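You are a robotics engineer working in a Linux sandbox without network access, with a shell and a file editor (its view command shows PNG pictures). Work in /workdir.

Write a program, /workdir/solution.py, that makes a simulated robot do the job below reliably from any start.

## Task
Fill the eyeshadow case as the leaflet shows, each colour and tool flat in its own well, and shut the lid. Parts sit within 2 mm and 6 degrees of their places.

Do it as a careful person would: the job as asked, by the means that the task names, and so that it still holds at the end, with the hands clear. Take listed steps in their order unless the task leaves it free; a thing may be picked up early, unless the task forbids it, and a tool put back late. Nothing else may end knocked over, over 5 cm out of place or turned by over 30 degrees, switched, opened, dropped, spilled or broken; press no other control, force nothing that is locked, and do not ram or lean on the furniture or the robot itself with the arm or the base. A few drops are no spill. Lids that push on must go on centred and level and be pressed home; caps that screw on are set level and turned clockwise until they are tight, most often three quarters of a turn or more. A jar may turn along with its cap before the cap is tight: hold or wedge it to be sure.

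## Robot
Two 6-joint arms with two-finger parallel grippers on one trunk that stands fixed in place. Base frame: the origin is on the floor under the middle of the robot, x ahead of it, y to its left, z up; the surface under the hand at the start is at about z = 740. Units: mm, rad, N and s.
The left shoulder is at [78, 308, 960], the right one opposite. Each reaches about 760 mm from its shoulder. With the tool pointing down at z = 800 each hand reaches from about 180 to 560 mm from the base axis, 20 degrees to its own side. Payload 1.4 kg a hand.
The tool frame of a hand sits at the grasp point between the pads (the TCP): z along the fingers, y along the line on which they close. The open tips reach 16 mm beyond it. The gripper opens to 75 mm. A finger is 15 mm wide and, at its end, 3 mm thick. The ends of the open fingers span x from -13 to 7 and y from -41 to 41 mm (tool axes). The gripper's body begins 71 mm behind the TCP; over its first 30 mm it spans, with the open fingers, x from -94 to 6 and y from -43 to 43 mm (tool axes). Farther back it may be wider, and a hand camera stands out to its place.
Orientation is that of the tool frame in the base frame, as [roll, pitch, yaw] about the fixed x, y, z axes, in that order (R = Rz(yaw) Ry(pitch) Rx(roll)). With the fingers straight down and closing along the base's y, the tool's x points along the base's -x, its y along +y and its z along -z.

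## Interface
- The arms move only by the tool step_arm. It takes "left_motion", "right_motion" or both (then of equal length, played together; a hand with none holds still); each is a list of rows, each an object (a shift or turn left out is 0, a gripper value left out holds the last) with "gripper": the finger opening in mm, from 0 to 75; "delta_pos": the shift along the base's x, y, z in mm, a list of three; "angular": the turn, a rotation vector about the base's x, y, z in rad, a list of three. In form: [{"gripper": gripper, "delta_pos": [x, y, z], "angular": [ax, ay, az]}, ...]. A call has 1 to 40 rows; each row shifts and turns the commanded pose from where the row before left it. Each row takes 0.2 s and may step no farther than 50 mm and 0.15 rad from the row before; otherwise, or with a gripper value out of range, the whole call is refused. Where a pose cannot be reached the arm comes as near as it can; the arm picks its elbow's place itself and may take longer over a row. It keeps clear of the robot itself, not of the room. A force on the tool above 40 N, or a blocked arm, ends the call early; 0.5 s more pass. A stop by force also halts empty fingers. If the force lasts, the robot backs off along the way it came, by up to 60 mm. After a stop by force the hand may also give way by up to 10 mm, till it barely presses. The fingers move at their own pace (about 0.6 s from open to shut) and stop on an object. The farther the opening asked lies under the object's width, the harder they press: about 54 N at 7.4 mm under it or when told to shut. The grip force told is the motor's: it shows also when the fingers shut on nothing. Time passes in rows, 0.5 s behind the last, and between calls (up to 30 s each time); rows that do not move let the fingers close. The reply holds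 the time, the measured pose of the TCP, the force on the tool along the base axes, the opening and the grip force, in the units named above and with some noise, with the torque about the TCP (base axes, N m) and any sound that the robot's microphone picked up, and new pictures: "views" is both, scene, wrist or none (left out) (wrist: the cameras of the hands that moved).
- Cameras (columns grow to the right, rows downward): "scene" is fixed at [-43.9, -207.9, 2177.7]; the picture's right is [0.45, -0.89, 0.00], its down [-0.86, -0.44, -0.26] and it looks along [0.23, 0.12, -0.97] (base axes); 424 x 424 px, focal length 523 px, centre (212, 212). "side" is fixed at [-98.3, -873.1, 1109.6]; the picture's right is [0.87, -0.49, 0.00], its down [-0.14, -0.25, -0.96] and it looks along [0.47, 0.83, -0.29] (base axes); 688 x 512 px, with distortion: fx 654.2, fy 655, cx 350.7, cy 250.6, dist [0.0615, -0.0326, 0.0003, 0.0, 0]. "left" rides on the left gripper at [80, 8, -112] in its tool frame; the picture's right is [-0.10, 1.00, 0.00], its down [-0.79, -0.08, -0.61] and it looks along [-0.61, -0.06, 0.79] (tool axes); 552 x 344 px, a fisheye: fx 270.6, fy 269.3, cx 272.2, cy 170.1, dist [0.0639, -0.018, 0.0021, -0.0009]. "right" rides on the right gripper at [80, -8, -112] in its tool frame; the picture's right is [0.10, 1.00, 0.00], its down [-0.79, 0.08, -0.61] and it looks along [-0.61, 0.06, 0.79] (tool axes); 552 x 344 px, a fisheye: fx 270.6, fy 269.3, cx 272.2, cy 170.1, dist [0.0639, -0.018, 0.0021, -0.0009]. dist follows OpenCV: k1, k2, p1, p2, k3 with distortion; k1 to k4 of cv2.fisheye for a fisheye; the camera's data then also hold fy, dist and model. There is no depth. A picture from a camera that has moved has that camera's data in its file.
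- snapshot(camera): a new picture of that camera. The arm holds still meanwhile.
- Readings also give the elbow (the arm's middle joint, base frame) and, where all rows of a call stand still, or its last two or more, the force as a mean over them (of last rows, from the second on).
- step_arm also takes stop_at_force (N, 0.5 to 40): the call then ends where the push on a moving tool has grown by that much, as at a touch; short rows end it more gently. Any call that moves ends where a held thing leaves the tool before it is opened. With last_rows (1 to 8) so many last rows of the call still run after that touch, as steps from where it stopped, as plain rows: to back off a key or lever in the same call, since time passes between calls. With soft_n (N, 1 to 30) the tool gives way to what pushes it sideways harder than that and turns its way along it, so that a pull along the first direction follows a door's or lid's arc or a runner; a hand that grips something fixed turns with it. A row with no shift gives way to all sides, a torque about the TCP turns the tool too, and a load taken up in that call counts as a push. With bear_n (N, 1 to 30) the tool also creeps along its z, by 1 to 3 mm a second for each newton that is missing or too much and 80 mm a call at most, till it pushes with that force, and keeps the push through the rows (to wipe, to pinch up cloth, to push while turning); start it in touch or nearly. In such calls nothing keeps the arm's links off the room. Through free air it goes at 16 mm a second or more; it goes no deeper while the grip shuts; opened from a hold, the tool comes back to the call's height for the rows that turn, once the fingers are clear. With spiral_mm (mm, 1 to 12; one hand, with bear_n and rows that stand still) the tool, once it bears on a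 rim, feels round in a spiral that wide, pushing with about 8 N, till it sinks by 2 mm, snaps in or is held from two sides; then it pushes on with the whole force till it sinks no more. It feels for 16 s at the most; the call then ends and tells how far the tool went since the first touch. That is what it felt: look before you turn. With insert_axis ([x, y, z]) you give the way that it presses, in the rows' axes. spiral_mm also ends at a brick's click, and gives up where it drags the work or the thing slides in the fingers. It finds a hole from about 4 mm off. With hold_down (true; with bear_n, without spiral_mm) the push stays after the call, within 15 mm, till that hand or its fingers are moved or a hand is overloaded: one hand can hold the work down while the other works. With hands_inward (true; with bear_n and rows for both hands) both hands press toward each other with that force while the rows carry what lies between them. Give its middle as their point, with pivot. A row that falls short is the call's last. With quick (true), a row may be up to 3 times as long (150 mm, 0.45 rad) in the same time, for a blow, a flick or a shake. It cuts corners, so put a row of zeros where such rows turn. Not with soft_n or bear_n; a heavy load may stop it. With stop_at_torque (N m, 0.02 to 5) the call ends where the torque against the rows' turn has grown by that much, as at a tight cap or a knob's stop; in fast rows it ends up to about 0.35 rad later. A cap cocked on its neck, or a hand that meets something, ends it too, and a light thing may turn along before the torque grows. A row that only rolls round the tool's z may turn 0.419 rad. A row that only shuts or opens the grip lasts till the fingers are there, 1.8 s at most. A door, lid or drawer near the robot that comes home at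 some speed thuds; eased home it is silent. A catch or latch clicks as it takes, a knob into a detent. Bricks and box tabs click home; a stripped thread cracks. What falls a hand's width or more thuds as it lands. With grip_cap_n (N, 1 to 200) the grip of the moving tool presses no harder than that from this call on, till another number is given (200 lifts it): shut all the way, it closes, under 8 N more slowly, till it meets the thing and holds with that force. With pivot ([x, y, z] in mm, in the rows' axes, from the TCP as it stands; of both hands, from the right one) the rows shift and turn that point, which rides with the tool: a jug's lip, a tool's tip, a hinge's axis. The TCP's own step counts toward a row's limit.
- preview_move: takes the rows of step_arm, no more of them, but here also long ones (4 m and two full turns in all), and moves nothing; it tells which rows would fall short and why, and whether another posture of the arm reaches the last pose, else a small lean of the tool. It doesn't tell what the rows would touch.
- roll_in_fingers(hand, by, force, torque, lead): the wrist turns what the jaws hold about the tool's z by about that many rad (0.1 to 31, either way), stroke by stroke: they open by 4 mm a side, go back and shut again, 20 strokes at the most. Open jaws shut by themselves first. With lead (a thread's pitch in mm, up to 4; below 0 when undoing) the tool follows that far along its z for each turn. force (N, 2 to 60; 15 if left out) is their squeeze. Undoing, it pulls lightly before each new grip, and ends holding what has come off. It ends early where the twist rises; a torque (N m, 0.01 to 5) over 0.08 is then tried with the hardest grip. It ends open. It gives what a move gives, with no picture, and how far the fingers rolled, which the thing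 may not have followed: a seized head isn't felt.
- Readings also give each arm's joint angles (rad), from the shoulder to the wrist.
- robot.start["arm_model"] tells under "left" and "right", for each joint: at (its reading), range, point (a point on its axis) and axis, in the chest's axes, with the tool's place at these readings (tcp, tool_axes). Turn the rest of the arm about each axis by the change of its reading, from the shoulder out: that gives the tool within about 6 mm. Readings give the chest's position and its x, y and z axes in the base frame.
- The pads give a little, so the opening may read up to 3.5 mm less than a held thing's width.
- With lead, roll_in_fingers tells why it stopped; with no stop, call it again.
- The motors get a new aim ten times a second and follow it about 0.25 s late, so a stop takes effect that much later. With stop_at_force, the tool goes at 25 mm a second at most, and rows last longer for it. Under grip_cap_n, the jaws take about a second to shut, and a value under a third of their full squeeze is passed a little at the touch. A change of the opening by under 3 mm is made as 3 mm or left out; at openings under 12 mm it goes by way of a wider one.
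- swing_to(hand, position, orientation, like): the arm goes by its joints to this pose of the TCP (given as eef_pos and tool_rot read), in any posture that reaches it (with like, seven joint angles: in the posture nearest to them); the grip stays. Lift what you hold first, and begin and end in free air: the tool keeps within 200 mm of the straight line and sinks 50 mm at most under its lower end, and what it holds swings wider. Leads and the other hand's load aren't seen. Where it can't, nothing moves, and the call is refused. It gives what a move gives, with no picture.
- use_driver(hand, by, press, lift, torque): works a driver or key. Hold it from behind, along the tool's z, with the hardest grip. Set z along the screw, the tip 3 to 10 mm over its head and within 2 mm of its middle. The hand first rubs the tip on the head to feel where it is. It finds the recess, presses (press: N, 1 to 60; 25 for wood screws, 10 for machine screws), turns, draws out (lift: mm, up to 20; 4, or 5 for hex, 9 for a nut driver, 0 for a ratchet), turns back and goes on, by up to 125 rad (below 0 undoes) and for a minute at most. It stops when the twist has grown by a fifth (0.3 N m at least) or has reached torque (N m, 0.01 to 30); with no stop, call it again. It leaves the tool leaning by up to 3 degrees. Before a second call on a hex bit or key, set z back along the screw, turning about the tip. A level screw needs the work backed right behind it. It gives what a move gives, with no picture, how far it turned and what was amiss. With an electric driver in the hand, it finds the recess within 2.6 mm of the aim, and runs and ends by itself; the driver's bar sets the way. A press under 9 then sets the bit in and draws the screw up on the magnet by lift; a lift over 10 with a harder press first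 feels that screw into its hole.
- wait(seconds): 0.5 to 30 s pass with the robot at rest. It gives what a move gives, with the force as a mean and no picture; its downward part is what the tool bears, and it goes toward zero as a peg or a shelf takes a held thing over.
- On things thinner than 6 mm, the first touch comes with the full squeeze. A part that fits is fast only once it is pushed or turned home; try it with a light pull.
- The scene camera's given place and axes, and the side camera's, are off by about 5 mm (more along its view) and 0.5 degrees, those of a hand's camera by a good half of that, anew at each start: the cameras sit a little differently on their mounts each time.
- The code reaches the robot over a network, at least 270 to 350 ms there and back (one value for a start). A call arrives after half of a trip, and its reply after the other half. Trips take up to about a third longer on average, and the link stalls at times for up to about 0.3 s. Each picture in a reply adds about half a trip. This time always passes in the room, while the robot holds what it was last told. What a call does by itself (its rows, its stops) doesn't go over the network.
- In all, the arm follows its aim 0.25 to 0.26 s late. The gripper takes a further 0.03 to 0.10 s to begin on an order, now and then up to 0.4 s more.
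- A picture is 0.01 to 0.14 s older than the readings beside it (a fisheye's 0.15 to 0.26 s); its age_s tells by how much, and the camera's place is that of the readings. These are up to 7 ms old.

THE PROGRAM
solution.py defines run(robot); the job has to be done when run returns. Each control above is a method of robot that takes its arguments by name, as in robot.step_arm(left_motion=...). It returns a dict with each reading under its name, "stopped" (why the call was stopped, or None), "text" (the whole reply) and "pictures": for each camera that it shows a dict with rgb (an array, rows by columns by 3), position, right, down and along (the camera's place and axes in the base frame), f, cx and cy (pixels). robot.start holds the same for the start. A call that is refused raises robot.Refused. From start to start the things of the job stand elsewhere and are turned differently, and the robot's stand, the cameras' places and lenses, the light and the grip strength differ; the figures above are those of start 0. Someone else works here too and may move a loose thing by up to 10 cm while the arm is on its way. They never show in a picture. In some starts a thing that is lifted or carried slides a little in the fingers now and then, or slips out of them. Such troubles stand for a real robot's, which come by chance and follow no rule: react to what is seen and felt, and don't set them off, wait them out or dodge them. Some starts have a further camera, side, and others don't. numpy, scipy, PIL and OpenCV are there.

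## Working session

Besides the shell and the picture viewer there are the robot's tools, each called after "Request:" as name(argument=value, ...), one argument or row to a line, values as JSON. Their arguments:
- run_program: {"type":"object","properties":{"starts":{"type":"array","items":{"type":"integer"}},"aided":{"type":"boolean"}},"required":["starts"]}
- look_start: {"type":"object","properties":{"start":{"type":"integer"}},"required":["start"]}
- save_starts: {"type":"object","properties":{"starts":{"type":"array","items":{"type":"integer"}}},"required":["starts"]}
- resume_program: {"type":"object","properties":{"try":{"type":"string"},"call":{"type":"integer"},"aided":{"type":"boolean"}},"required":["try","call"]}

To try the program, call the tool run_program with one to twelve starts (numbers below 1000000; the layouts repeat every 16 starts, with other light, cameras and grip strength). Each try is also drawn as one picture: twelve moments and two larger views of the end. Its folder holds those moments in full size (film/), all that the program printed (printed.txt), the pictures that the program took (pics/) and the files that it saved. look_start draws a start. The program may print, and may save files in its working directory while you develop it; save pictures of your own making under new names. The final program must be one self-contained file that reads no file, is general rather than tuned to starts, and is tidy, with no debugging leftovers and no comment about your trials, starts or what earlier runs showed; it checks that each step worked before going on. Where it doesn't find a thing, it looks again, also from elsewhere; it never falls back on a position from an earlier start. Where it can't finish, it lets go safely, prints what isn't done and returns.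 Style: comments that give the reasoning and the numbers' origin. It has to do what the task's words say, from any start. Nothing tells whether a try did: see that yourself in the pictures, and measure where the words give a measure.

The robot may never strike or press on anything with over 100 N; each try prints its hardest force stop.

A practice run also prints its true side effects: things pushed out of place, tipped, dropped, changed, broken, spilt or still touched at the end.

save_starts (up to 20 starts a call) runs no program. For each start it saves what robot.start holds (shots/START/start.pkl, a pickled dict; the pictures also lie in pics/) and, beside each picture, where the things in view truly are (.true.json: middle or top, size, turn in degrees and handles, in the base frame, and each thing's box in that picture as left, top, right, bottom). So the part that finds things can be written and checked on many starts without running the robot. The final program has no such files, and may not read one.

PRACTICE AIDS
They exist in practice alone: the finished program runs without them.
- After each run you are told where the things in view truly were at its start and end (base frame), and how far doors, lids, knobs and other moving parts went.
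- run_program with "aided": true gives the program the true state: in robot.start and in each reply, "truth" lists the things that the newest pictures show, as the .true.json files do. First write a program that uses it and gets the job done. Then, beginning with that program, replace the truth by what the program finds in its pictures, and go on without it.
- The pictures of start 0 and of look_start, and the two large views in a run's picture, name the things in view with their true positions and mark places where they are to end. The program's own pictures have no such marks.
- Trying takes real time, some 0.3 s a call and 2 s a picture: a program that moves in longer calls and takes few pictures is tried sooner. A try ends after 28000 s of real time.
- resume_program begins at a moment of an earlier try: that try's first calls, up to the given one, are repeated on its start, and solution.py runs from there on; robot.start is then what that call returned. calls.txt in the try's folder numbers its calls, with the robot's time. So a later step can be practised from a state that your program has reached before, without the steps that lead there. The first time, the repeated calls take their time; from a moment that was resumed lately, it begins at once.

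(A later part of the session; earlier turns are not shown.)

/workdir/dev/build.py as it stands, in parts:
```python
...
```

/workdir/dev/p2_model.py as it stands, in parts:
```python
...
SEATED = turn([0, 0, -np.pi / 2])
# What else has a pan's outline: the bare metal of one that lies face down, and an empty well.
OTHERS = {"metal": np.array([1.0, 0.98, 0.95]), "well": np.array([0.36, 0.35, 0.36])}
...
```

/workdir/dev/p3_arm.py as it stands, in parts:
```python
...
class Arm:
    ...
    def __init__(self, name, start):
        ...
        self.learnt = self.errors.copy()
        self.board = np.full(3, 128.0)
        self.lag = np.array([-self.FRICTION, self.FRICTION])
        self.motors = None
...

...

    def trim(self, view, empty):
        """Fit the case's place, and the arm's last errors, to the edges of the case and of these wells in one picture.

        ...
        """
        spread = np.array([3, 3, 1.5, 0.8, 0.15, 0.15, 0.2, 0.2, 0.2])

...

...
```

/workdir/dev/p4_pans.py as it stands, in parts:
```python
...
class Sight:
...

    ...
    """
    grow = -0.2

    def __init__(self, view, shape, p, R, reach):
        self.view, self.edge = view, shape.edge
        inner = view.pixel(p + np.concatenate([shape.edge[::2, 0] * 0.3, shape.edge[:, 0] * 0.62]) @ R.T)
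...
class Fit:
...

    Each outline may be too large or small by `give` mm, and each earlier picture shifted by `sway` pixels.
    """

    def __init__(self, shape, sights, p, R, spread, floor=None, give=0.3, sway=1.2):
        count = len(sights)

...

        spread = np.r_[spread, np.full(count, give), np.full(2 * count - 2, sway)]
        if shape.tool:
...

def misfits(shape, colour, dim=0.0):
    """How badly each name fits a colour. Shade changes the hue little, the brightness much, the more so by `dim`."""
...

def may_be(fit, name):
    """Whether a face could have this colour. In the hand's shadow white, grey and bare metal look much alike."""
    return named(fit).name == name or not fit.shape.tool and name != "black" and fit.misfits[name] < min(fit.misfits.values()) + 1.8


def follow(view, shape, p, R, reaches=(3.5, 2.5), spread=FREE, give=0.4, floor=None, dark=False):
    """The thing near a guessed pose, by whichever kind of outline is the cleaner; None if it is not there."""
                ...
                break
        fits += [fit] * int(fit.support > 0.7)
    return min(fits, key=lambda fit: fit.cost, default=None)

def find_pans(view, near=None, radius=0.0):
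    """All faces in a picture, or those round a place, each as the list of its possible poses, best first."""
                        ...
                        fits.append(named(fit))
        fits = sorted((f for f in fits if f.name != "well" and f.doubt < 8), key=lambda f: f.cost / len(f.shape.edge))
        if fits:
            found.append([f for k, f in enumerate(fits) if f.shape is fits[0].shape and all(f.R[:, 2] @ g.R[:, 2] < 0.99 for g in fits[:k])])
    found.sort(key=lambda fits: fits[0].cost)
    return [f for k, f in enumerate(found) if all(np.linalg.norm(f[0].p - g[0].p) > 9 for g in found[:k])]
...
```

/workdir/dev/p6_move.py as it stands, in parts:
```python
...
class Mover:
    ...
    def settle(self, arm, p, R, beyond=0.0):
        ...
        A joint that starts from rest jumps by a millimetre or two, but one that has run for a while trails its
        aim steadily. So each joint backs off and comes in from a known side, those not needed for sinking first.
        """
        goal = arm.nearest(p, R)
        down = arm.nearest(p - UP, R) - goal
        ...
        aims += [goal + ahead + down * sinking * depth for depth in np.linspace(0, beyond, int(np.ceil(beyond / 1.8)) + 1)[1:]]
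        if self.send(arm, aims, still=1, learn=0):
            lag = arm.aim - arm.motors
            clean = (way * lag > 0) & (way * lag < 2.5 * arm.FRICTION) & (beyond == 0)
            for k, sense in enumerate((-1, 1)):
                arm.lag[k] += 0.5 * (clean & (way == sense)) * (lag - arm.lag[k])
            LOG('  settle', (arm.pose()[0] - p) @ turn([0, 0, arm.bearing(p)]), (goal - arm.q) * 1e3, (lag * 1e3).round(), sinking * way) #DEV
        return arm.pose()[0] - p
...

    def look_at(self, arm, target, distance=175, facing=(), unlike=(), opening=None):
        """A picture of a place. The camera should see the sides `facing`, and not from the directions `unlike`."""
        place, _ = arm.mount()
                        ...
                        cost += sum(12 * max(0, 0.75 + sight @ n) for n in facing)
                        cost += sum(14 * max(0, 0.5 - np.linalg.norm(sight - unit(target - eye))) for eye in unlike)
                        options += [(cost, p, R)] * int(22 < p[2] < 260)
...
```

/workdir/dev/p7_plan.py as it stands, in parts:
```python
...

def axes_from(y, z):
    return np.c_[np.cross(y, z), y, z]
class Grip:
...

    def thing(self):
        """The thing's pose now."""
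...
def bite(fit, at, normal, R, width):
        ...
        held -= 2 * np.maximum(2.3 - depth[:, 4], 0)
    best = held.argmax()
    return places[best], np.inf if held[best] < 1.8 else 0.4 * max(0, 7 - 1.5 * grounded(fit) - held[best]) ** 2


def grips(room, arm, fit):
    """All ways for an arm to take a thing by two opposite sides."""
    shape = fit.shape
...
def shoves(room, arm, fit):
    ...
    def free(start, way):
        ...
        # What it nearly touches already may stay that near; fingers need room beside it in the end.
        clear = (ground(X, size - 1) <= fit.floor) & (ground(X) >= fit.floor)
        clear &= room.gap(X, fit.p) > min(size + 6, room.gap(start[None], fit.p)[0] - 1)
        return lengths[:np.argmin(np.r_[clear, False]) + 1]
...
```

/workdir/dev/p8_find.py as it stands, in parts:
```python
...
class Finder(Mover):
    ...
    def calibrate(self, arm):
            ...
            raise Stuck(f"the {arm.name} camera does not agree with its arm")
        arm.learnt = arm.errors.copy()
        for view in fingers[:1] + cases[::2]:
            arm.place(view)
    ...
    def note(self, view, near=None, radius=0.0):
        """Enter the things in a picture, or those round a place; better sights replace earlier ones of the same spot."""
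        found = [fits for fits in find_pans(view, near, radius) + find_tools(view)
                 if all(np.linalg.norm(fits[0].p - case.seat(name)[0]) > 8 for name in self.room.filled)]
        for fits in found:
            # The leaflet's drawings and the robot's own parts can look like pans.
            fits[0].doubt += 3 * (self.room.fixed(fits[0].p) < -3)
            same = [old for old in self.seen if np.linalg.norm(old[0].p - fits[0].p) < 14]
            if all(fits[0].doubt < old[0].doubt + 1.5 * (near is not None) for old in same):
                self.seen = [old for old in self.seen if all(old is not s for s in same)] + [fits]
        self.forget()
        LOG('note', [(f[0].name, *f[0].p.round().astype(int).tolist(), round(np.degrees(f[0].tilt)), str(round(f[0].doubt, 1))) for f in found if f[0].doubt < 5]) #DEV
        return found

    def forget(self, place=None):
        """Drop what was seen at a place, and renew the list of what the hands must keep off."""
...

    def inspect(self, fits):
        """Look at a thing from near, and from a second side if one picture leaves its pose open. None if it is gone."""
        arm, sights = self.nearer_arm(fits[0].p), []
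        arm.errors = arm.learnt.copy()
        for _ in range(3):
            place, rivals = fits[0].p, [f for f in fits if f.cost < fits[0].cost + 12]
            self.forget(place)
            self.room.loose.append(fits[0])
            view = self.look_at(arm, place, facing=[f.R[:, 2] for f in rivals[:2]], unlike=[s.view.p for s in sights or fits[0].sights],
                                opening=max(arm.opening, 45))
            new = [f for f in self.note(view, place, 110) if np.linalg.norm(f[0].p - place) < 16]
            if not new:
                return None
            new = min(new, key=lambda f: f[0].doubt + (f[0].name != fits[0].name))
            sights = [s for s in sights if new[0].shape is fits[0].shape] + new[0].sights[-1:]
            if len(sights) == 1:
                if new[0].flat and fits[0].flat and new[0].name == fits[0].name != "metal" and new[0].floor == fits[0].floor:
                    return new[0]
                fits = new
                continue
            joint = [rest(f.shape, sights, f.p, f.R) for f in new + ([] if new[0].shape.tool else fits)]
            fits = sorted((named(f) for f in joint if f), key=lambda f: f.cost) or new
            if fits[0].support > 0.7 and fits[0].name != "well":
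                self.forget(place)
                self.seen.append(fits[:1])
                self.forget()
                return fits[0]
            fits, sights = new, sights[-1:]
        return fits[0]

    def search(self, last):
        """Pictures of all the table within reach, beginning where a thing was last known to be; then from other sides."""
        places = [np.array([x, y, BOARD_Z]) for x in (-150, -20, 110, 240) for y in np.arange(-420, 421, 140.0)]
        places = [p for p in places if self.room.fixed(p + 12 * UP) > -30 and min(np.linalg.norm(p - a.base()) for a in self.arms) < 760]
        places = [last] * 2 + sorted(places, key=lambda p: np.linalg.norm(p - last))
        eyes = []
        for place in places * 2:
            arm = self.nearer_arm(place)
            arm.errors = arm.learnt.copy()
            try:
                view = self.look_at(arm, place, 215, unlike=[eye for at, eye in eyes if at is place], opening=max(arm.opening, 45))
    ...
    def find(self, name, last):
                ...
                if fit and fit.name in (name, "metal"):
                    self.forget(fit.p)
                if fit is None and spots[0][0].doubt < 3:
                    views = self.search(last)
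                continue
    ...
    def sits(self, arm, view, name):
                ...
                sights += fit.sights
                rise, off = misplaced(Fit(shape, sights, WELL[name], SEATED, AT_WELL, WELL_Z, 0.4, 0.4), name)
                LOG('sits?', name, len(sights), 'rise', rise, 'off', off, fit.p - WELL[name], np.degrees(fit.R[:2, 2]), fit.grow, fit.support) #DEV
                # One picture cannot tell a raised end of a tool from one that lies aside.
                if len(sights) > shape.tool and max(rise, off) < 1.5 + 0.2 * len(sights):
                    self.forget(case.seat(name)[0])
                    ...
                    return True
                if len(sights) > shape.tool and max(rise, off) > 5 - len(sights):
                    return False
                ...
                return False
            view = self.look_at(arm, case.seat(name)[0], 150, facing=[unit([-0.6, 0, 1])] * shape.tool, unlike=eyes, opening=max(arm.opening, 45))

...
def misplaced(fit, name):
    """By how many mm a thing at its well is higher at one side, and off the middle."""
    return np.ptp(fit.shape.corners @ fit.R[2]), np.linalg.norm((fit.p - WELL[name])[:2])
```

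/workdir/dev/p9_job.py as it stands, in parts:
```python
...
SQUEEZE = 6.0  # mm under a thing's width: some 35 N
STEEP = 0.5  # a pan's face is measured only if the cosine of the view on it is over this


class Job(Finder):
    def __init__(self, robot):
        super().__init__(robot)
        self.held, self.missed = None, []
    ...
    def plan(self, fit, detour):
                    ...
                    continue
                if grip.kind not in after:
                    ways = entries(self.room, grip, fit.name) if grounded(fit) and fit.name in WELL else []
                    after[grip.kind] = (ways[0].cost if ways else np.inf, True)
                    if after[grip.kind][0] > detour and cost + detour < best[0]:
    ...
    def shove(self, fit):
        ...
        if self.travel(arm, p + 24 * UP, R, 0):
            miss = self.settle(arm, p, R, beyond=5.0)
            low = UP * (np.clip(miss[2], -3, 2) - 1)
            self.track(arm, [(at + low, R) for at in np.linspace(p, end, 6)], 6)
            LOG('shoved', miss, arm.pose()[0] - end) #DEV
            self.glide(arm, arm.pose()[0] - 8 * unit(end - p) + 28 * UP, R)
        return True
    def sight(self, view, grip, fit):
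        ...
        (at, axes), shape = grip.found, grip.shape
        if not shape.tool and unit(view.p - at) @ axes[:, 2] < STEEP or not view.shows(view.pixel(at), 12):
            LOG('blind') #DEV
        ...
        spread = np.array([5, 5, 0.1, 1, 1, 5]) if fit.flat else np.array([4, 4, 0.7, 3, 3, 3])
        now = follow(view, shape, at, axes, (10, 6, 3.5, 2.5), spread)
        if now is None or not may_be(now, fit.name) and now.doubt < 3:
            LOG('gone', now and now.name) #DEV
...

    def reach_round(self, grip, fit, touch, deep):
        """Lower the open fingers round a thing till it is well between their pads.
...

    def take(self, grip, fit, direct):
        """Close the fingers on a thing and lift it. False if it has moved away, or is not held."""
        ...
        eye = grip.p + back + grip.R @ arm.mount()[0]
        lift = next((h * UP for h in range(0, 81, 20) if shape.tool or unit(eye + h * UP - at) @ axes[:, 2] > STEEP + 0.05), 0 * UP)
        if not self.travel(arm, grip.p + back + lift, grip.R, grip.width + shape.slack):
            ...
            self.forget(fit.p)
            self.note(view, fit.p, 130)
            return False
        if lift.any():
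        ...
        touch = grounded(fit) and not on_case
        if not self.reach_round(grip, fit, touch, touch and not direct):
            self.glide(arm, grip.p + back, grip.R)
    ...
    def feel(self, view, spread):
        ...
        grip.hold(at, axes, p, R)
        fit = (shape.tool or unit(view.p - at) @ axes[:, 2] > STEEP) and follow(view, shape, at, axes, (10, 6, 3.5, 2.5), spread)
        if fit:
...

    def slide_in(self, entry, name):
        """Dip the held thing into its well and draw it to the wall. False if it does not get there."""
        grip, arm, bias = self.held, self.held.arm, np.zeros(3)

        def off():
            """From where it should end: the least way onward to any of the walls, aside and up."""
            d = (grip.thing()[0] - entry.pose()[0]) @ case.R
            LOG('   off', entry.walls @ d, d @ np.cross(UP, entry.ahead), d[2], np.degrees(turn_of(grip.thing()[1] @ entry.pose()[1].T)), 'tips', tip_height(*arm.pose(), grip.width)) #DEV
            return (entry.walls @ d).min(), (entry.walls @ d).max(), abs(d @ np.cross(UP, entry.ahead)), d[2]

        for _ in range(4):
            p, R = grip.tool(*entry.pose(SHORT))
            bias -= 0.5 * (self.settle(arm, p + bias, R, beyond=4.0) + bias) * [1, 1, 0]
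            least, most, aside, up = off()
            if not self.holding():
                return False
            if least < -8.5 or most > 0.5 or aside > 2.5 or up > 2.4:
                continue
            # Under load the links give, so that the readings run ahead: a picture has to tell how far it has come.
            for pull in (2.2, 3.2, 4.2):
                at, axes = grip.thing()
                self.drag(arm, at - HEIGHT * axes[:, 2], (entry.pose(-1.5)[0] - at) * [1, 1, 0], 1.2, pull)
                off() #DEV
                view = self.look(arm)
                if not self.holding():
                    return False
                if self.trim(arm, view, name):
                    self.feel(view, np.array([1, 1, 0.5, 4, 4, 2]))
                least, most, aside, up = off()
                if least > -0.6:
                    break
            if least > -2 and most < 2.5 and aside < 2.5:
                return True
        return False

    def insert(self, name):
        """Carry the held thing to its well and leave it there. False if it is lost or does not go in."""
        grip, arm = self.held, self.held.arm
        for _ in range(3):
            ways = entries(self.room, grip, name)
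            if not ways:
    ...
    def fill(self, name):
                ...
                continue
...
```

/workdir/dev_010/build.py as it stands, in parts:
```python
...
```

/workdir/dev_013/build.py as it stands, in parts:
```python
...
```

```bash
cd /workdir; cp -r dev /workdir/dev_016_tmp 2>/dev/null; mkdir -p dev_016; cp dev/p[0-9]_*.py dev_016/; rm -rf dev_016_tmp; cat dev/ed.py; cd dev; cat > /tmp/e1.py <<'E'
import sys; sys.path.insert(0,'/workdir/dev')
from ed import *
# ---- arm
sub('p3_arm.py','[3, 3, 1.5, 0.8, 0.15, 0.15, 0.2, 0.2, 0.2]','[3, 3, 1.5, 0.8, 0.15, 0.15, 0.45, 0.45, 0.25]')
# ---- pans
sub('p4_pans.py','''    grow = -0.2

''','''    grow = -0.2
    sway = 1.2  # pixels by which the whole picture may be off against a later one

''',
'''    Each outline may be too large or small by `give` mm, and each earlier picture shifted by `sway` pixels.
    """

    def __init__(self, shape, sights, p, R, spread, floor=None, give=0.3, sway=1.2):''','''    Each outline may be too large or small by `give` mm.
    """

    def __init__(self, shape, sights, p, R, spread, floor=None, give=0.3, steady=False):''',
'np.full(2 * count - 2, sway)]','np.repeat([0.4 if steady else s.sway for s in sights[:-1]], 2)]')
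cut('p4_pans.py','def misfits(shape','def may_be(','''def unlike(colour, other, dim=0.0):
    """How much two colours differ. Shade changes the hue little, the brightness much, the more so by `dim`."""
    colour, other = np.maximum(colour, 0.01), np.maximum(other, 0.01)
    shade = np.log(colour.sum() / other.sum())
    hue = np.log((colour / np.exp(shade) + 0.2) / (other + 0.2))
    return np.hypot(np.linalg.norm(hue) / 0.05, (shade + 0.2 * dim) / (0.16 + 0.08 * dim))


def misfits(shape, colour, dim=0.0):
    """How badly each name fits a colour."""
    names = {**{n: c for n, c in COLOUR.items() if SHAPE[n] is shape}, **OTHERS}
    return {name: unlike(colour, known, dim) for name, known in names.items()}


def surroundings(fit):
    """The colour just beyond a face, on the sides where the pan's own wall does not show."""
    view, edge = fit.sights[-1].view, placed(fit.shape.edge, fit.p, fit.R)
    uv = view.pixel(edge[:, 0] + 3.5 * edge[:, 2])
    uv = uv[view.shows(uv, 2) & ((unit(view.p - edge[:, 0]) * edge[:, 2]).sum(1) < 0.12)]
    return np.median(view.sample(view.rgb, uv), axis=0) / view.board if len(uv) > 4 else np.ones(3)


def named(fit):
    """Give a fit its name, and a doubt that is 1 to 3 for a good sight from near."""
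    sight = fit.sights[-1]
    fit.doubt = 8 * (1 - fit.support) + np.linalg.norm(fit.p - sight.view.p) / 200
    if fit.shape.tool:
        fit.name = next(name for name in TOOLS if TOOLS[name] is fit.shape)
        return fit
    colour, beyond, on_case = sight.colour / sight.view.board, surroundings(fit), case.distance(fit.p) < 0
    contrast = unlike(colour, beyond)
    # Where the board round it lies in the hand's shadow, so does the pan.
    if ground(fit.p, -20) == ground(fit.p, 25) == BOARD_Z:
        colour = colour / np.clip(beyond.mean() / 0.95, 0.7, 1)
    fit.misfits = misfits(fit.shape, colour, max(fit.tilt, 1.0 * on_case))
    fit.name, misfit = min(fit.misfits.items(), key=lambda item: item[1])
    # Only its bright rim tells the black pan from a well, whose floor looks like the case however that shines.
    if fit.name in ("black", "well") or on_case and contrast < 2:
        rimmed = sight.rim > 0.08 * sight.view.board.mean() and fit.grow < sight.grow + 0.9
        fit.name = "black" if rimmed and fit.name in ("black", "well") else "well"
    # A patch in the colour of what is round it is more often wood grain or a label than a pan.
    fit.doubt += misfit + 2.5 * max(0, 1 - contrast)
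    return fit


''')
sub('p4_pans.py','''    return named(fit).name == name or not fit.shape.tool and name != "black" and fit.misfits[name] < min(fit.misfits.values()) + 1.8
''','''    if named(fit).name in (name, "well") or name == "black":
        return fit.name == name
    return fit.misfits[name] < min(fit.misfits.values()) + 1.8
''',
'floor=None, dark=False):','floor=None, dark=False, support=0.7):',
'int(fit.support > 0.7)','int(fit.support > support)',
'''def find_pans(view''','''def distinct(fits):
    """Of some poses of one thing, best first, those that truly differ."""
    fits = sorted(fits, key=lambda f: f.cost / len(f.shape.edge))
    return [f for k, f in enumerate(fits) if f.shape is fits[0].shape and all(f.R[:, 2] @ g.R[:, 2] < 0.99 for g in fits[:k])]


def find_pans(view''',
'''        fits = sorted((f for f in fits if f.name != "well" and f.doubt < 8), key=lambda f: f.cost / len(f.shape.edge))
        if fits:
            found.append([f for k, f in enumerate(fits) if f.shape is fits[0].shape and all(f.R[:, 2] @ g.R[:, 2] < 0.99 for g in fits[:k])])
''','''        fits = distinct(f for f in fits if f.name != "well" and f.doubt < 8)
        found += [fits] * bool(fits)
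''')
# ---- move
sub('p6_move.py','''        aim steadily. So each joint backs off and comes in from a known side, those not needed for sinking first.
''','''        aim steadily. So each joint backs off and comes in from a known side, those not needed for sinking first.
        Gives by how much the tool misses the pose, or None if the robot did not go through with the move.
''',
'''        if self.send(arm, aims, still=1, learn=0):
            lag = arm.aim - arm.motors
            clean = (way * lag > 0) & (way * lag < 2.5 * arm.FRICTION) & (beyond == 0)
            for k, sense in enumerate((-1, 1)):
                arm.lag[k] += 0.5 * (clean & (way == sense)) * (lag - arm.lag[k])
            LOG(''','''        if not self.send(arm, aims, still=1, learn=0):
            arm.refused.append(goal)
            return None
        lag = arm.aim - arm.motors
        clean = (way * lag > 0) & (way * lag < 2.5 * arm.FRICTION) & (beyond == 0)
        for k, sense in enumerate((-1, 1)):
            arm.lag[k] += 0.5 * (clean & (way == sense)) * (lag - arm.lag[k])
        LOG(''')
# ---- plan
sub('p7_plan.py','''    best = held.argmax()
    return places[best], np.inf if held[best] < 1.8 else 0.4 * max(0, 7 - 1.5 * grounded(fit) - held[best]) ** 2
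''','''    best = held.argmax()
    # The arm may be off by 5 mm and more, enough to put a finger on an edge of the board or the case.
    X = places[best] + points
    edgy = sum(((X[:, 2] - ground(X, grow) < -1) & (ground(X, grow) > ground(X, 2))).any() for grow in (4, 6, 8, 10)) * grounded(fit)
    return places[best], np.inf if held[best] < 1.8 else 0.4 * max(0, 7 - 1.5 * grounded(fit) - held[best]) ** 2 + edgy
''',
'''        clear = (ground(X, size - 1) <= fit.floor) & (ground(X) >= fit.floor)
''','''        clear = (ground(X, size - 1) <= fit.floor) & (ground(X) >= fit.floor) & (X[:, 0] > min(start[0] - 1, BOARD[0, 0]))
''',
'''    def thing(self):''','''    def in_sight(self):
        """Whether the hand's camera can measure the thing in the fingers."""
        return self.shape.tool or unit(self.arm.mount()[0] - self.at) @ self.axes[:, 2] > STEEP

    def thing(self):''',
'''def axes_from(y, z):''','''STEEP = 0.45  # a pan's face is measured only if the cosine of the view on it is over this


def axes_from(y, z):''')
# ---- find
sub('p8_find.py','''        arm.learnt = arm.errors.copy()
        for view''','''        arm.learnt, arm.lens = arm.errors.copy(), cases[-1]
        for view''')
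sub('p3_arm.py','''        self.board = np.full(3, 128.0)
''','''        self.board, self.lens = np.full(3, 128.0), None  # the board's colour as last seen, and any one view
''')
cut('p8_find.py','        found = [fits for fits in find_pans(view, near','            same = [old','''        # The leaflet's drawings and the robot's own parts can look like pans.
        found = [fits for fits in find_pans(view, near, radius) + find_tools(view)
                 if self.room.fixed(view.on_level(view.pixel(fits[0].p), TABLE_Z + 20)) > -8
                 and all(np.linalg.norm(fits[0].p - case.seat(name)[0]) > 8 for name in self.room.filled)]
        for fits in found:
            self.weigh(fits)
''')
sub('p8_find.py','''    def forget(self, place=None):''','''    def weigh(self, fits):
        """Once the true white or grey is in its well, what looks like it can only be a pan's bare back."""
        for fit in fits:
            fit.doubt += 3 * (self.room.fixed(fit.p) < -3)
            if fit.name in NEUTRAL and fit.name in self.room.filled:
                fit.name = "metal"

    def forget(self, place=None):''')
cut('p8_find.py','    def inspect(self','    def trim(self','''    def inspect(self, fits):
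        """Look at a thing from near, and from a second side if one picture leaves its pose open. None if it is gone."""
        arm, first = self.nearer_arm(fits[0].p), copy.copy(fits[0].sights[-1])
        arm.errors = arm.learnt.copy()
        # The first sight may be from afar and from the other arm, yet it helps to tell which way a pan leans.
        sights, eyes, first.sway, chances = [first], [first.view.p], 4.0, 1 + (fits[0].doubt < 4)
        for _ in range(4):
            place, rivals = fits[0].p, [f for f in fits if f.cost < fits[0].cost + 12]
            self.forget(place)
            self.room.loose.append(fits[0])
            view = self.look_at(arm, place, facing=[f.R[:, 2] for f in rivals[:2]], avoid=eyes, opening=max(arm.opening, 45))
            eyes.append(view.p)
            new = [f for f in self.note(view, place, 110) if np.linalg.norm(f[0].p - place) < 16]
            chances -= not new
            if not chances:
                return None
            if not new:
                continue
            new = min(new, key=lambda f: f[0].doubt + (f[0].name != fits[0].name))
            shape = new[0].shape
            if new[0].flat and fits[0].flat and new[0].name == fits[0].name != "metal" and new[0].floor == fits[0].floor:
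                return new[0]
            if shape is not fits[0].shape:
                sights, fits = [], []
            sights.append(new[0].sights[-1])
            joint = [rest(shape, sights, f.p, f.R) for f in new + fits * (not shape.tool)]
            fits = distinct(f for f in joint if f and f.support > 0.7 and named(f).name != "well")
            self.weigh(fits)
            if not fits:
                fits, sights = new, sights[-1:]
            elif sum(s is not first for s in sights) > 1:
                break
        self.forget(fits[0].p)
        self.seen.append(fits[:1])
        self.forget()
        return fits[0]

    def search(self, last):
        """Pictures that between them show each spot in reach from above and, for a pan on its rim, from six sides.

        Each is the one that shows the most of what is yet unseen; spots near a thing's `last` place count most.
        """
        def grid(xs, ys, z):
            return np.array([[x, y, z] for x in xs for y in ys], float)

        X = grid(range(-150, 341, 35), range(-490, 491, 35), BOARD_Z)
        X = X[(self.room.fixed(X + 12 * UP) > 0) & (np.min([np.linalg.norm(X - a.base(), axis=1) for a in self.arms], 0) < 760)]
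        sides = np.array([UP, *map(heading, np.arange(6) * np.pi / 3)])
        unseen = (0.05 + np.exp(-np.square(X - last).sum(1) / 130 ** 2))[:, None] * [8, 1, 1, 1, 1, 1, 1]
        stops = []
        for arm in self.arms:
            arm.errors = arm.learnt.copy()
            for p in grid(range(-150, 271, 105), range(-525, 526, 105), 70):
                for R in (tool_axes(arm.bearing(p) + rad(a), rad(b)) for a in (0, -55, 55, -100, 100) for b in (-25, 0, 20, 40)):
                    if arm.effort(p, R) < 5 and self.room.crowding(p - 10 * UP, R, 45) == 0:
                        eye, axes = arm.camera(arm.joints(p, R)[0])
                        clear = arm.lens.shows(arm.lens.pixel(X, eye, axes), 25) & (np.linalg.norm(eye - X, axis=1) < 310)
                        stops.append((arm, p, R, clear[:, None] & (unit(eye - X) @ sides.T > 0.48)))
        for _ in range(40):
            worth = [unseen[shown].sum() / (1 + np.linalg.norm(p - arm.pose()[0]) / 900 + 0.5 * (arm is not self.busy))
                     for arm, p, _, shown in stops]
            arm, p, R, shown = stops.pop(int(np.argmax(worth)))
            arm.errors = arm.learnt.copy()
            if self.travel(arm, p, R, 45):
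                unseen[shown] *= 0.2
                yield self.look(arm)

    def find(self, name, last):
        """A thing's pose from near; or that of a pan of its shape which shows only its metal back.

        The longer the search, the more doubtful the sights that are followed up. Bare metal can look like white or
        grey, so white is taken late, and so is metal while one of the two is wanted.
        """
        def doubt(fit):
            extra = {name: 1.5 * (name == "white"), "metal": 2 + 2 * (name in NEUTRAL)}
            return fit.doubt + extra.get(fit.name, np.inf) if fit.shape is SHAPE[name] else np.inf

        views, limit, inspected = self.search(last), 4.5, []
        for _ in range(70):
            fits = min(self.seen, key=lambda fits: doubt(fits[0]), default=None)
            if fits and doubt(fits[0]) < limit:
                if fits[0] in inspected:
                    return fits[0]
                try:
                    fit = self.inspect(fits)
                except Stuck:
                    fit = None
                inspected.append(fit)
                if fit is None or fit.doubt > 5.5:
                    self.forget((fit or fits[0]).p)
                if fit is None and doubt(fits[0]) < 3.5:
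                    views = self.search(fits[0].p)
                continue
            view = next(views, None)
            if view is None:
                break
            self.note(view)
            limit = min(limit + 0.2, 8)
        raise Stuck(f"the {name} is not to be seen")

''')
sub('p8_find.py','unlike=eyes','avoid=eyes',
'''rise, off = misplaced(Fit(shape, sights, WELL[name], SEATED, AT_WELL, WELL_Z, 0.4, 0.4), name)''',
'''amiss = misplaced(Fit(shape, sights, WELL[name], SEATED, AT_WELL, WELL_Z, 0.4, steady=True), name)''',
"'rise', rise, 'off', off,","amiss,",
'max(rise, off) < 1.5 + 0.2 * len(sights)','amiss < 1.5 + 0.2 * len(sights)','max(rise, off) > 5 - len(sights)','amiss > 5 - len(sights)',
'''    """By how many mm a thing at its well is higher at one side, and off the middle."""
    return np.ptp(fit.shape.corners @ fit.R[2]), np.linalg.norm((fit.p - WELL[name])[:2])''',
'''    """By how many mm a thing at its well is higher at one side, or off the middle.

    A pan that is not home shows it by its tilt, a tool, whose thin tip can overhang the rim, by its place; so the
    other measure is given some grace.
    """
    rise, off = np.ptp(fit.shape.corners @ fit.R[2]), np.linalg.norm((fit.p - WELL[name])[:2])
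    return max(rise - 0.9, off) if fit.shape.tool else max(rise, off - 0.7)''')
sub('p6_move.py','facing=(), unlike=(),','facing=(), avoid=(),','and not from the directions `unlike`','and `avoid` looking as from these places','for eye in unlike','for eye in avoid')
sub('p2_model.py','''# What else has''','''NEUTRAL = ("white", "grey")
# What else has''')
# ---- job
sub('p9_job.py','''STEEP = 0.5  # a pan's face is measured only if the cosine of the view on it is over this
''','''OVERSHOOT = 1.3  # mm by which the readings run on when the fingertips press on the ground
''',
'''                if grip.kind not in after:
                    ways = entries(self.room, grip, fit.name) if grounded(fit) and fit.name in WELL else []
''','''                # A thing goes straight to its well only if its pose in the fingers can be measured.
                known = grounded(fit) and fit.name in WELL and grip.in_sight(0.05)
                if grip.kind not in after:
                    ways = entries(self.room, grip, fit.name) if known else []
''',
'''            miss = self.settle(arm, p, R, beyond=5.0)
            low = UP * (np.clip(miss[2], -3, 2) - 1)
            self.track(arm, [(at + low, R) for at in np.linspace(p, end, 6)], 6)
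''','''            miss = self.settle(arm, p, R, beyond=5.0)
            if miss is not None:
                low = UP * (np.clip(miss[2], -3, 2) - 1)
                self.track(arm, [(at + low, R) for at in np.linspace(p, end, 6)], 6)
''',
'''axes[:, 2] < STEEP or not view''','''axes[:, 2] < STEEP + 0.03 or not view''',
'''(10, 6, 3.5, 2.5), spread)
        if now is None''','''(10, 6, 3.5, 2.5), spread, support=0.58)
        if now is None''',
'STEEP + 0.05), 0 * UP)','STEEP + 0.12), 0 * UP)',
'''            self.forget(fit.p)
            self.note(view, fit.p, 130)
            return False''','''            self.note(view, fit.p, 130)
            return False''',
'self.reach_round(grip, fit, touch,','self.reach_round(grip, fit, view, touch,',
'''        fit = (shape.tool or unit(view.p - at) @ axes[:, 2] > STEEP) and follow(view, shape, at, axes, (10, 6, 3.5, 2.5), spread)''',
'''        fit = grip.in_sight() and follow(view, shape, at, axes, (10, 6, 3.5, 2.5), spread, support=0.58)''',
'grip.cost > 8) and','grip.cost > 3) and',
'''            for name in WELL:
                try:''','''            for name in ORDER:
                try:''',
'''

class Job(''','''# The leaflet's steps: tools and deep pans, then round pans. Of these, the two that look like bare metal go first.
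ORDER = sorted(WELL, key=lambda name: (SHAPE[name].round, name not in NEUTRAL))


class Job(''')
sub('p7_plan.py','def in_sight(self):','def in_sight(self, margin=0.0):','@ self.axes[:, 2] > STEEP','@ self.axes[:, 2] > STEEP + margin')
cut('p9_job.py','    def reach_round(','    def take(','''    def reach_round(self, grip, fit, view, touch, deep):
        """Lower the open fingers round a thing, seen in this view, till it is well between their pads.

        Away from the case the arm knows its height only within 5 mm, so it may first `touch` the ground.
        A thing that is not yet meant for its well is held best if the fingers stay that `deep`.
        """
        arm, bias = grip.arm, np.zeros(3)

        def goal(low):
            p, R = grip.tool(*grip.found)
            return p - low * tip_height(p, R, arm.width) * UP, R

        for attempt in range(5):
            low = touch or deep
            p, R = goal(low)
            miss = self.settle(arm, p + bias, R, beyond=7.0 if touch else 3.0 * deep)
            if miss is None:
                return False
            bias -= 0.5 * (miss + bias) * [1, 1, not low]
            if touch:
                # If it stops that much too early, a finger stands on something.
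                touch = miss[2] > 5
                LOG('touch', miss) #DEV
                if not touch:
                    # A wrong height has also shifted what the camera saw aslant.
                    arm.errors[2] += miss[2] + OVERSHOOT
                    arm.place(view)
                    self.sight(view, grip, fit)
                if (not self.sight(self.look(arm), grip, fit) or attempt) and touch:
                    return False
            p, R = goal(deep)
            miss = (arm.pose()[0] - p) @ turn(UP * np.arctan2(-R[0, 1], R[1, 1])) + UP * OVERSHOOT * deep
            LOG('round it', miss) #DEV
            if not touch and (np.abs(miss) < [2.5 - 0.5 * deep, 4, 1.2 if grounded(fit) and not deep else 2]).all() and low == deep:
                return True
        return (np.abs(miss) < [3.5, 4.5, 2]).all()

''')
cut('p9_job.py','    def slide_in(','    def insert(','''    def slide_in(self, entry, name):
        """Dip the held thing into its well and draw it to the wall. False if it does not get there."""
        grip, arm, bias, beyond = self.held, self.held.arm, np.zeros(3), 2.0

        def off():
            """From where it should end: the least and the most way onward to the walls, aside and up."""
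            # A picture tells depth least well; what seems to be under the well's floor is nearer to the camera.
            (at, axes), eye = grip.thing(), arm.camera(arm.q)[0]
            sunk = max(0, WELL_Z - grip.shape.hull(at, axes)[:, 2].min())
            d = (at + sunk * (eye - at) / (eye - at)[2] - entry.pose()[0]) @ case.R
            LOG('   off', entry.walls @ d, d @ np.cross(UP, entry.ahead), d[2], 'sunk', sunk, np.degrees(turn_of(grip.thing()[1] @ entry.pose()[1].T)), 'tips', tip_height(*arm.pose(), grip.width)) #DEV
            return (entry.walls @ d).min(), (entry.walls @ d).max(), abs(d @ np.cross(UP, entry.ahead)), d[2]

        drawn = 0
        for _ in range(5):
            p, R = grip.tool(*entry.pose(SHORT))
            miss = self.settle(arm, p + bias, R, beyond)
            if miss is None or not self.holding():
                return False
            bias -= 0.5 * (miss + bias) * [1, 1, 0]
            least, most, aside, up = off()
            if least < -8.5 or most > 0.5 or aside > 2.5 or up > 2.2:
                beyond = min(beyond + 0.7 * max(up, 0), 7)
                continue
            # Under load the links give, so that the readings run ahead: a picture has to tell how far it has come.
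            for pull in (2.5, 3.5, 4.5):
                (at, axes), before = grip.thing(), least
                self.drag(arm, at - HEIGHT * axes[:, 2], (entry.pose(-1.5)[0] - at) * [1, 1, 0], 1.2, pull)
                off() #DEV
                view = self.look(arm)
                if not self.holding():
                    return False
                if self.trim(arm, view, name):
                    self.feel(view, np.array([1, 1, 0.5, 4, 4, 2]))
                least, most, aside, up = off()
                # It is at the wall, or so near and so firmly stopped that the rest is the picture's error.
                if least > -0.3 or least > -2 and least < before + 0.4 and pull > 3:
                    break
            drawn += 1
            if least > -1 - 1.5 * drawn and most < 2 + drawn and aside < 2 + 0.5 * drawn:
                return True
        return False

''')
E
python3 /tmp/e1.py && python3 build.py && python3 -c "
import ast;ast.parse(open('/workdir/solution.py').read())"; grep -n "unlike" p*.py | cut -c1-120
```

```text
def sub(f,*pairs):
    s=open(f).read()
    for a,b in zip(pairs[::2],pairs[1::2]):
        assert s.count(a)==1,(f,a,s.count(a)); s=s.replace(a,b)
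    open(f,'w').write(s)
def cut(f,a,b,new):
    s=open(f).read(); i=s.index(a); j=s.index(b,i) if b else len(s); open(f,'w').write(s[:i]+new+s[j:])
2244 lines
p4_pans.py:198:def unlike(colour, other, dim=0.0):
p4_pans.py:209:    return {name: unlike(colour, known, dim) for name, known in names.items()}
p4_pans.py:228:    contrast = unlike(colour, beyond)
```

```bash
cd /workdir/dev; cat > t_search.py <<'E'
from lib import *
r,get,calls=loadrun('016_start35')
class R: start=r['start']
j=Job(R()); j.room=Room(r['leaflet'],[])
for a in j.arms: a.origin,a.yaw=r['origin'],r['yaw']; a.learnt=r['learnt'][a.name]; a.errors=a.learnt.copy()
j.room=Room(r['leaflet'],[a.base() for a in j.arms])
for a in j.arms:
    c=[v['call'] for v in r['views'] if v['hand']==a.name and abs(v['width']-45)<2][3]; a.lens=get(c)[1]
def travel(arm,p,R,o): arm.q=arm.joints(p,R)[0]; j.busy=arm; return True
j.travel=travel; j.look=lambda arm:arm
t=time.time(); P=np.array([41,358,-6.])
for k,a in enumerate(j.search(np.array([60,240,BOARD_Z]))):
    eye,ax=a.camera(a.q); p,R=a.pose()
    print(k,f'{time.time()-t:.1f}',a.name,p.round(),R[:,2],'sees blue' if a.lens.shows(a.lens.pixel(P,eye,ax),20) and unit(eye-P)[1]>.35 else '')
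    if k>14: break
# inspect on the recorded blue
a,v=get(819,False); j.seen=[]; j.note(v); f=[f for f in j.seen if f[0].name=='blue'][0]; print([(x.R[:,2],x.cost) for x in f])
V=iter([821,823,825,827]); 
def la(arm,place,facing=(),**k): print('facing',facing); return get(next(V),False)[1]
j.look_at=la; g=j.inspect(f); print(g and (g.p,g.R[:,2],g.doubt,g.cost))
r,get,calls=loadrun('016_start37'); a,v=get(135,False); f=[f[0] for f in find_pans(v) if f[0].name=='pearl'][0]; a,v=get(137,False)
g=follow(v,DEEP,f.p,f.R,(10,6,3.5,2.5),np.array([5,5,.1,1,1,5]),support=.58); print(f.p,g and (g.p,g.support,named(g).name,g.doubt))
for c in (139,141,158,162): j.seen=[]; j.room.leaflet=r['leaflet']; print(c,[(f[0].name,f[0].p.round().tolist(),round(f[0].doubt,1)) for f in j.note(get(c,False)[1])])
E
python3 t_search.py; sed -i 's/g.cost<=8/g.cost<=3/; s/for n in WELL:/for n in ORDER:/' t_plan.py; timeout 500 python3 t_plan.py 1 2 11 13 | cut -c1-700
```

```text
0 1.5 left [ 60. 315.  70.] [ 0.16 -0.3  -0.94] 
1 1.7 left [ 60. 315.  70.] [ 0.34 -0.04 -0.94] 
2 1.8 left [ 60. 210.  70.] [ 0.08  0.33 -0.94] 
3 1.9 left [-45. 210.  70.] [ 0.31  0.13 -0.94] 
4 2.0 left [165. 315.  70.] [-0.09 -0.33 -0.94] 
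5 2.1 left [165. 210.  70.] [-0.16 -0.3  -0.94] 
6 2.2 left [-45.   0.  70.] [-0.31 -0.14 -0.94] 
7 2.4 left [-45. 105.  70.] [ 0.2   0.28 -0.94] 
8 2.5 left [ 60. 315.  70.] [-0.01  0.34 -0.94] 
9 2.6 left [165. 420.  70.] [ 0. -0. -1.] sees blue
10 2.7 right [  60. -315.   70.] [-0.16  0.39 -0.91] 
11 2.8 right [ 60. 105.  70.] [-0.29  0.19 -0.94] 
12 2.9 right [  60. -105.   70.] [-0.  0. -1.] 
13 3.1 right [ 165. -315.   70.] [ 0.  0. -1.] 
14 3.2 left [-45. 420.  70.] [ 0.02 -0.34 -0.94] sees blue
15 3.3 left [-45. 315.  70.] [ 0.34 -0.06 -0.94] 
[(array([-0.06,  1.  ,  0.01]), np.float64(4.139219138706588)), (array([0.63, 0.03, 0.77]), np.float64(10.013433559289505))]
facing [array([-0.06,  1.  ,  0.01]), array([0.63, 0.03, 0.77])]
facing [array([-0.06,  1.  ,  0.  ])]
facing [array([-0.06,  1.  ,  0.  ])]
None
[ -86.11 -297.65    1.11] (array([ -87.97, -297.96,    1.11]), np.float64(0.6607142857142857), 'pearl', np.float64(4.234992985921488))
139 []
141 []
158 []
162 [('pearl', [238.0, -154.0, 6.0], np.float64(4.9)), ('pearl', [265.0, -243.0, -2.0], np.float64(5.8)), ('metal', [49.0, 117.0, 11.0], np.float64(4.7)), ('champagne', [297.0, -358.0, -5.0], np.float64(6.0))]
1 [392. -98.] 13s app:r12 bru:r12 pen:r12 pea:r7 ros:r7 whi:l-10 gre:l-30(6/12) grey:NONE[198. 148.   1.] yel:l14 red:l7 pur:l47*(8/17) [purple [310. 225.] shove[-34.   9.] c-1.8 pitch48 spare34] pur:l43*(2/10) gre:l7 tea:l-10 bro:l14 bla:r14
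2 [440. -20.] 12s app:r12 bru:r12 pen:r12 pea:r27 cha:r14 ros:r0 gre:l27 [yellow [314. 265.] shove[-70.   5.] c0.6 pitch52 spare5] yel:l43*(2/10) red:l7 pin:l7 pur:l27(5/8) purple:NONE[197. 181.   1.] tea:l7 blu:l-10 bro:l7 bla:l14
11 [438.  40.] 13s app:r24 bru:r12 pen:r12 pea:r27(1/6) cha:r21 ros:r7 bro:r7 whi:l-10 gre:l47*(6/15) [grey [297. 238.] shove[-45.   1.] c0.2 pitch52 spare31] gre:l43*(2/10) yel:l27 ora:l-10 pin:l0 pur:l38*(2/10) gre:l7 tea:l7 blu:l-10 bro:l0 bla:l0
13 [ 438. -152.] 14s app:r12 bru:r12 pen:r12 pea:r7 ros:r-10 bro:r-10 whi:r21 [grey [286. 244.] shove[-43.  14.] c1.8 pitch52 spare14] gre:l43*(2/11) yel:l27(2/5) ora:r21 red:l27 pin:r14 pur:l38*(2/10) gre:l14 tea:l7 bro:r7 bla:r7
```

```bash
cd /workdir/dev; python3 - <<'E'
from ed import *
sub('p8_find.py','''            chances -= not new
            if not chances:''','''            chances = np.inf if new else chances - 1
            if not chances:''')
open('e_full.py','w').write('CAP=3300\n')
E
python3 build.py e_full.py; cd ..; for d in runs/016_*; do echo $d $(ls --time-style=+%T -l $d/pics | awk 'NR>1{print $6}' | sort | sed -n '1p;$p') $(stat -c %y $d/log.txt | cut -c12-19) $(ls $d/pics/*.png | wc -l); done; ls runs/016_start23; du -sh runs; df -h /workdir | tail -1
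```

```text
2245 lines
runs/016_start23 00:00:00 00:00:00 13:59:43 312
runs/016_start32 00:00:00 00:00:00 14:00:06 337
runs/016_start35 00:00:00 00:00:00 13:59:37 332
runs/016_start37 00:00:00 00:00:00 13:59:00 305
runs/016_start42 00:00:00 00:00:00 13:56:30 314
calls.txt
film
film.png
log.txt
pics
printed.txt
rec.pkl
solution.py
2.0G	runs
/dev/vda        252G  3.7G   78G   5% /
```

```bash
cd /workdir; cat tr.py; python3 - <<'E'
import sys; sys.path.insert(0,'.')
from tr import truth
for s in range(16):
    T=truth(s); print(s,[(n.replace(' eyeshadow pan','').replace('deep ','').replace(' pan',''),t['tilt']) for n,t in T.items() if t['tilt']>3],len(T))
E
grep -h -m1 -i "truth" runs/016_start23/calls.txt | cut -c1-300; python3 -c "
import pickle; r=pickle.load(open('runs/016_start23/rec.pkl','rb')); print(r['start'].get('truth')[:3])"
```

```text
import json,glob
def truth(s):
    T={}
    for f in glob.glob(f'/workdir/shots/{s}/pics/*.true.json'):
        for t in json.load(open(f))['things']: T[t['name']]=t
    return T
0 [('brown', 37), ('pearl', 22), ('champagne', 32)] 16
1 [('orange', 37), ('pink', 49), ('blue', 35), ('champagne', 39), ('bronze', 90)] 16
2 [('white', 32), ('orange', 41), ('green', 45), ('bronze', 22)] 16
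3 [('white', 53), ('blue', 90), ('black', 36), ('bronze', 21)] 16
4 [('pink', 58), ('green', 53), ('rose', 29)] 16
5 [('orange', 49), ('blue', 35), ('black', 53), ('bronze', 24)] 16
6 [('green', 36), ('teal', 38), ('champagne', 29)] 16
7 [('orange', 39), ('pink', 45), ('teal', 59), ('brown', 44), ('rose', 30)] 16
8 [('pink', 49), ('black', 35), ('bronze', 46)] 16
9 [('purple', 32), ('brown', 32), ('pearl', 28), ('champagne', 19), ('bronze', 26)] 16
10 [('white', 36), ('orange', 90), ('red', 37), ('pink', 90), ('brown', 33), ('black', 180)] 16
11 [('red', 41)] 16
12 [('blue', 36), ('rose', 25), ('bronze', 23)] 16
13 [('blue', 37), ('champagne', 38)] 16
14 [('red', 90), ('green', 53), ('teal', 90), ('black', 49), ('champagne', 20)] 16
15 [('orange', 37), ('green', 37), ('blue', 37), ('pearl', 29), ('bronze', 35)] 16
[{'name': 'white eyeshadow pan', 'centre': [296.0, 100.0, 756.0], 'size': [27.0, 27.0, 9.0], 'yaw': -65.0, 'tilt': 0, 'foot_top_z': [752.0, 761.0]}, {'name': 'yellow eyeshadow pan', 'centre': [525.0, 125.0, 756.0], 'size': [27.0, 27.0, 9.0], 'yaw': -137.0, 'tilt': 0, 'foot_top_z': [752.0, 761.0]}, {'name': 'orange eyeshadow pan', 'centre': [272.0, 52.0, 751.0], 'size': [27.0, 27.0, 9.0], 'yaw': -68.0, 'tilt': 39, 'foot_top_z': [736.0, 766.0]}]
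```

```bash
cd /workdir/dev; cat > e_hard.py <<'E'
CAP=1350
def experiment(robot):
    j=Job(robot); j.set_up(); a=j.arms[0]; T={}
    for t in robot.start['truth']:
        n=t['name'].replace(' eyeshadow pan','').replace('deep ','').replace(' pan','')
        if n in COLOUR:
            c=turn([0,0,-a.yaw])@(np.array(t['centre'])-a.origin); r=min(np.linalg.norm((c-b.base())[:2]) for b in j.arms)
            T[n]=t['tilt']/20+max(0,r-590)/15
    names=sorted(T,key=lambda n:-T[n])[:4]
    if max(T.values())>8: names=['white','grey']+names
    LOG('layout',','.join(names))
    for name in ['brush']+names:
        if _S['t']>1050: break
        try: j.fill(name); LOG('DONE',name)
        except Stuck as why: LOG('FAILED',name,why); j.release()
    j.check(); LOG('DONE','check'); LOG('DONE','shut' if j.shut() else 'NOTshut'); j.park(j.busy)
E
python3 build.py e_hard.py
```

```text
2260 lines
```

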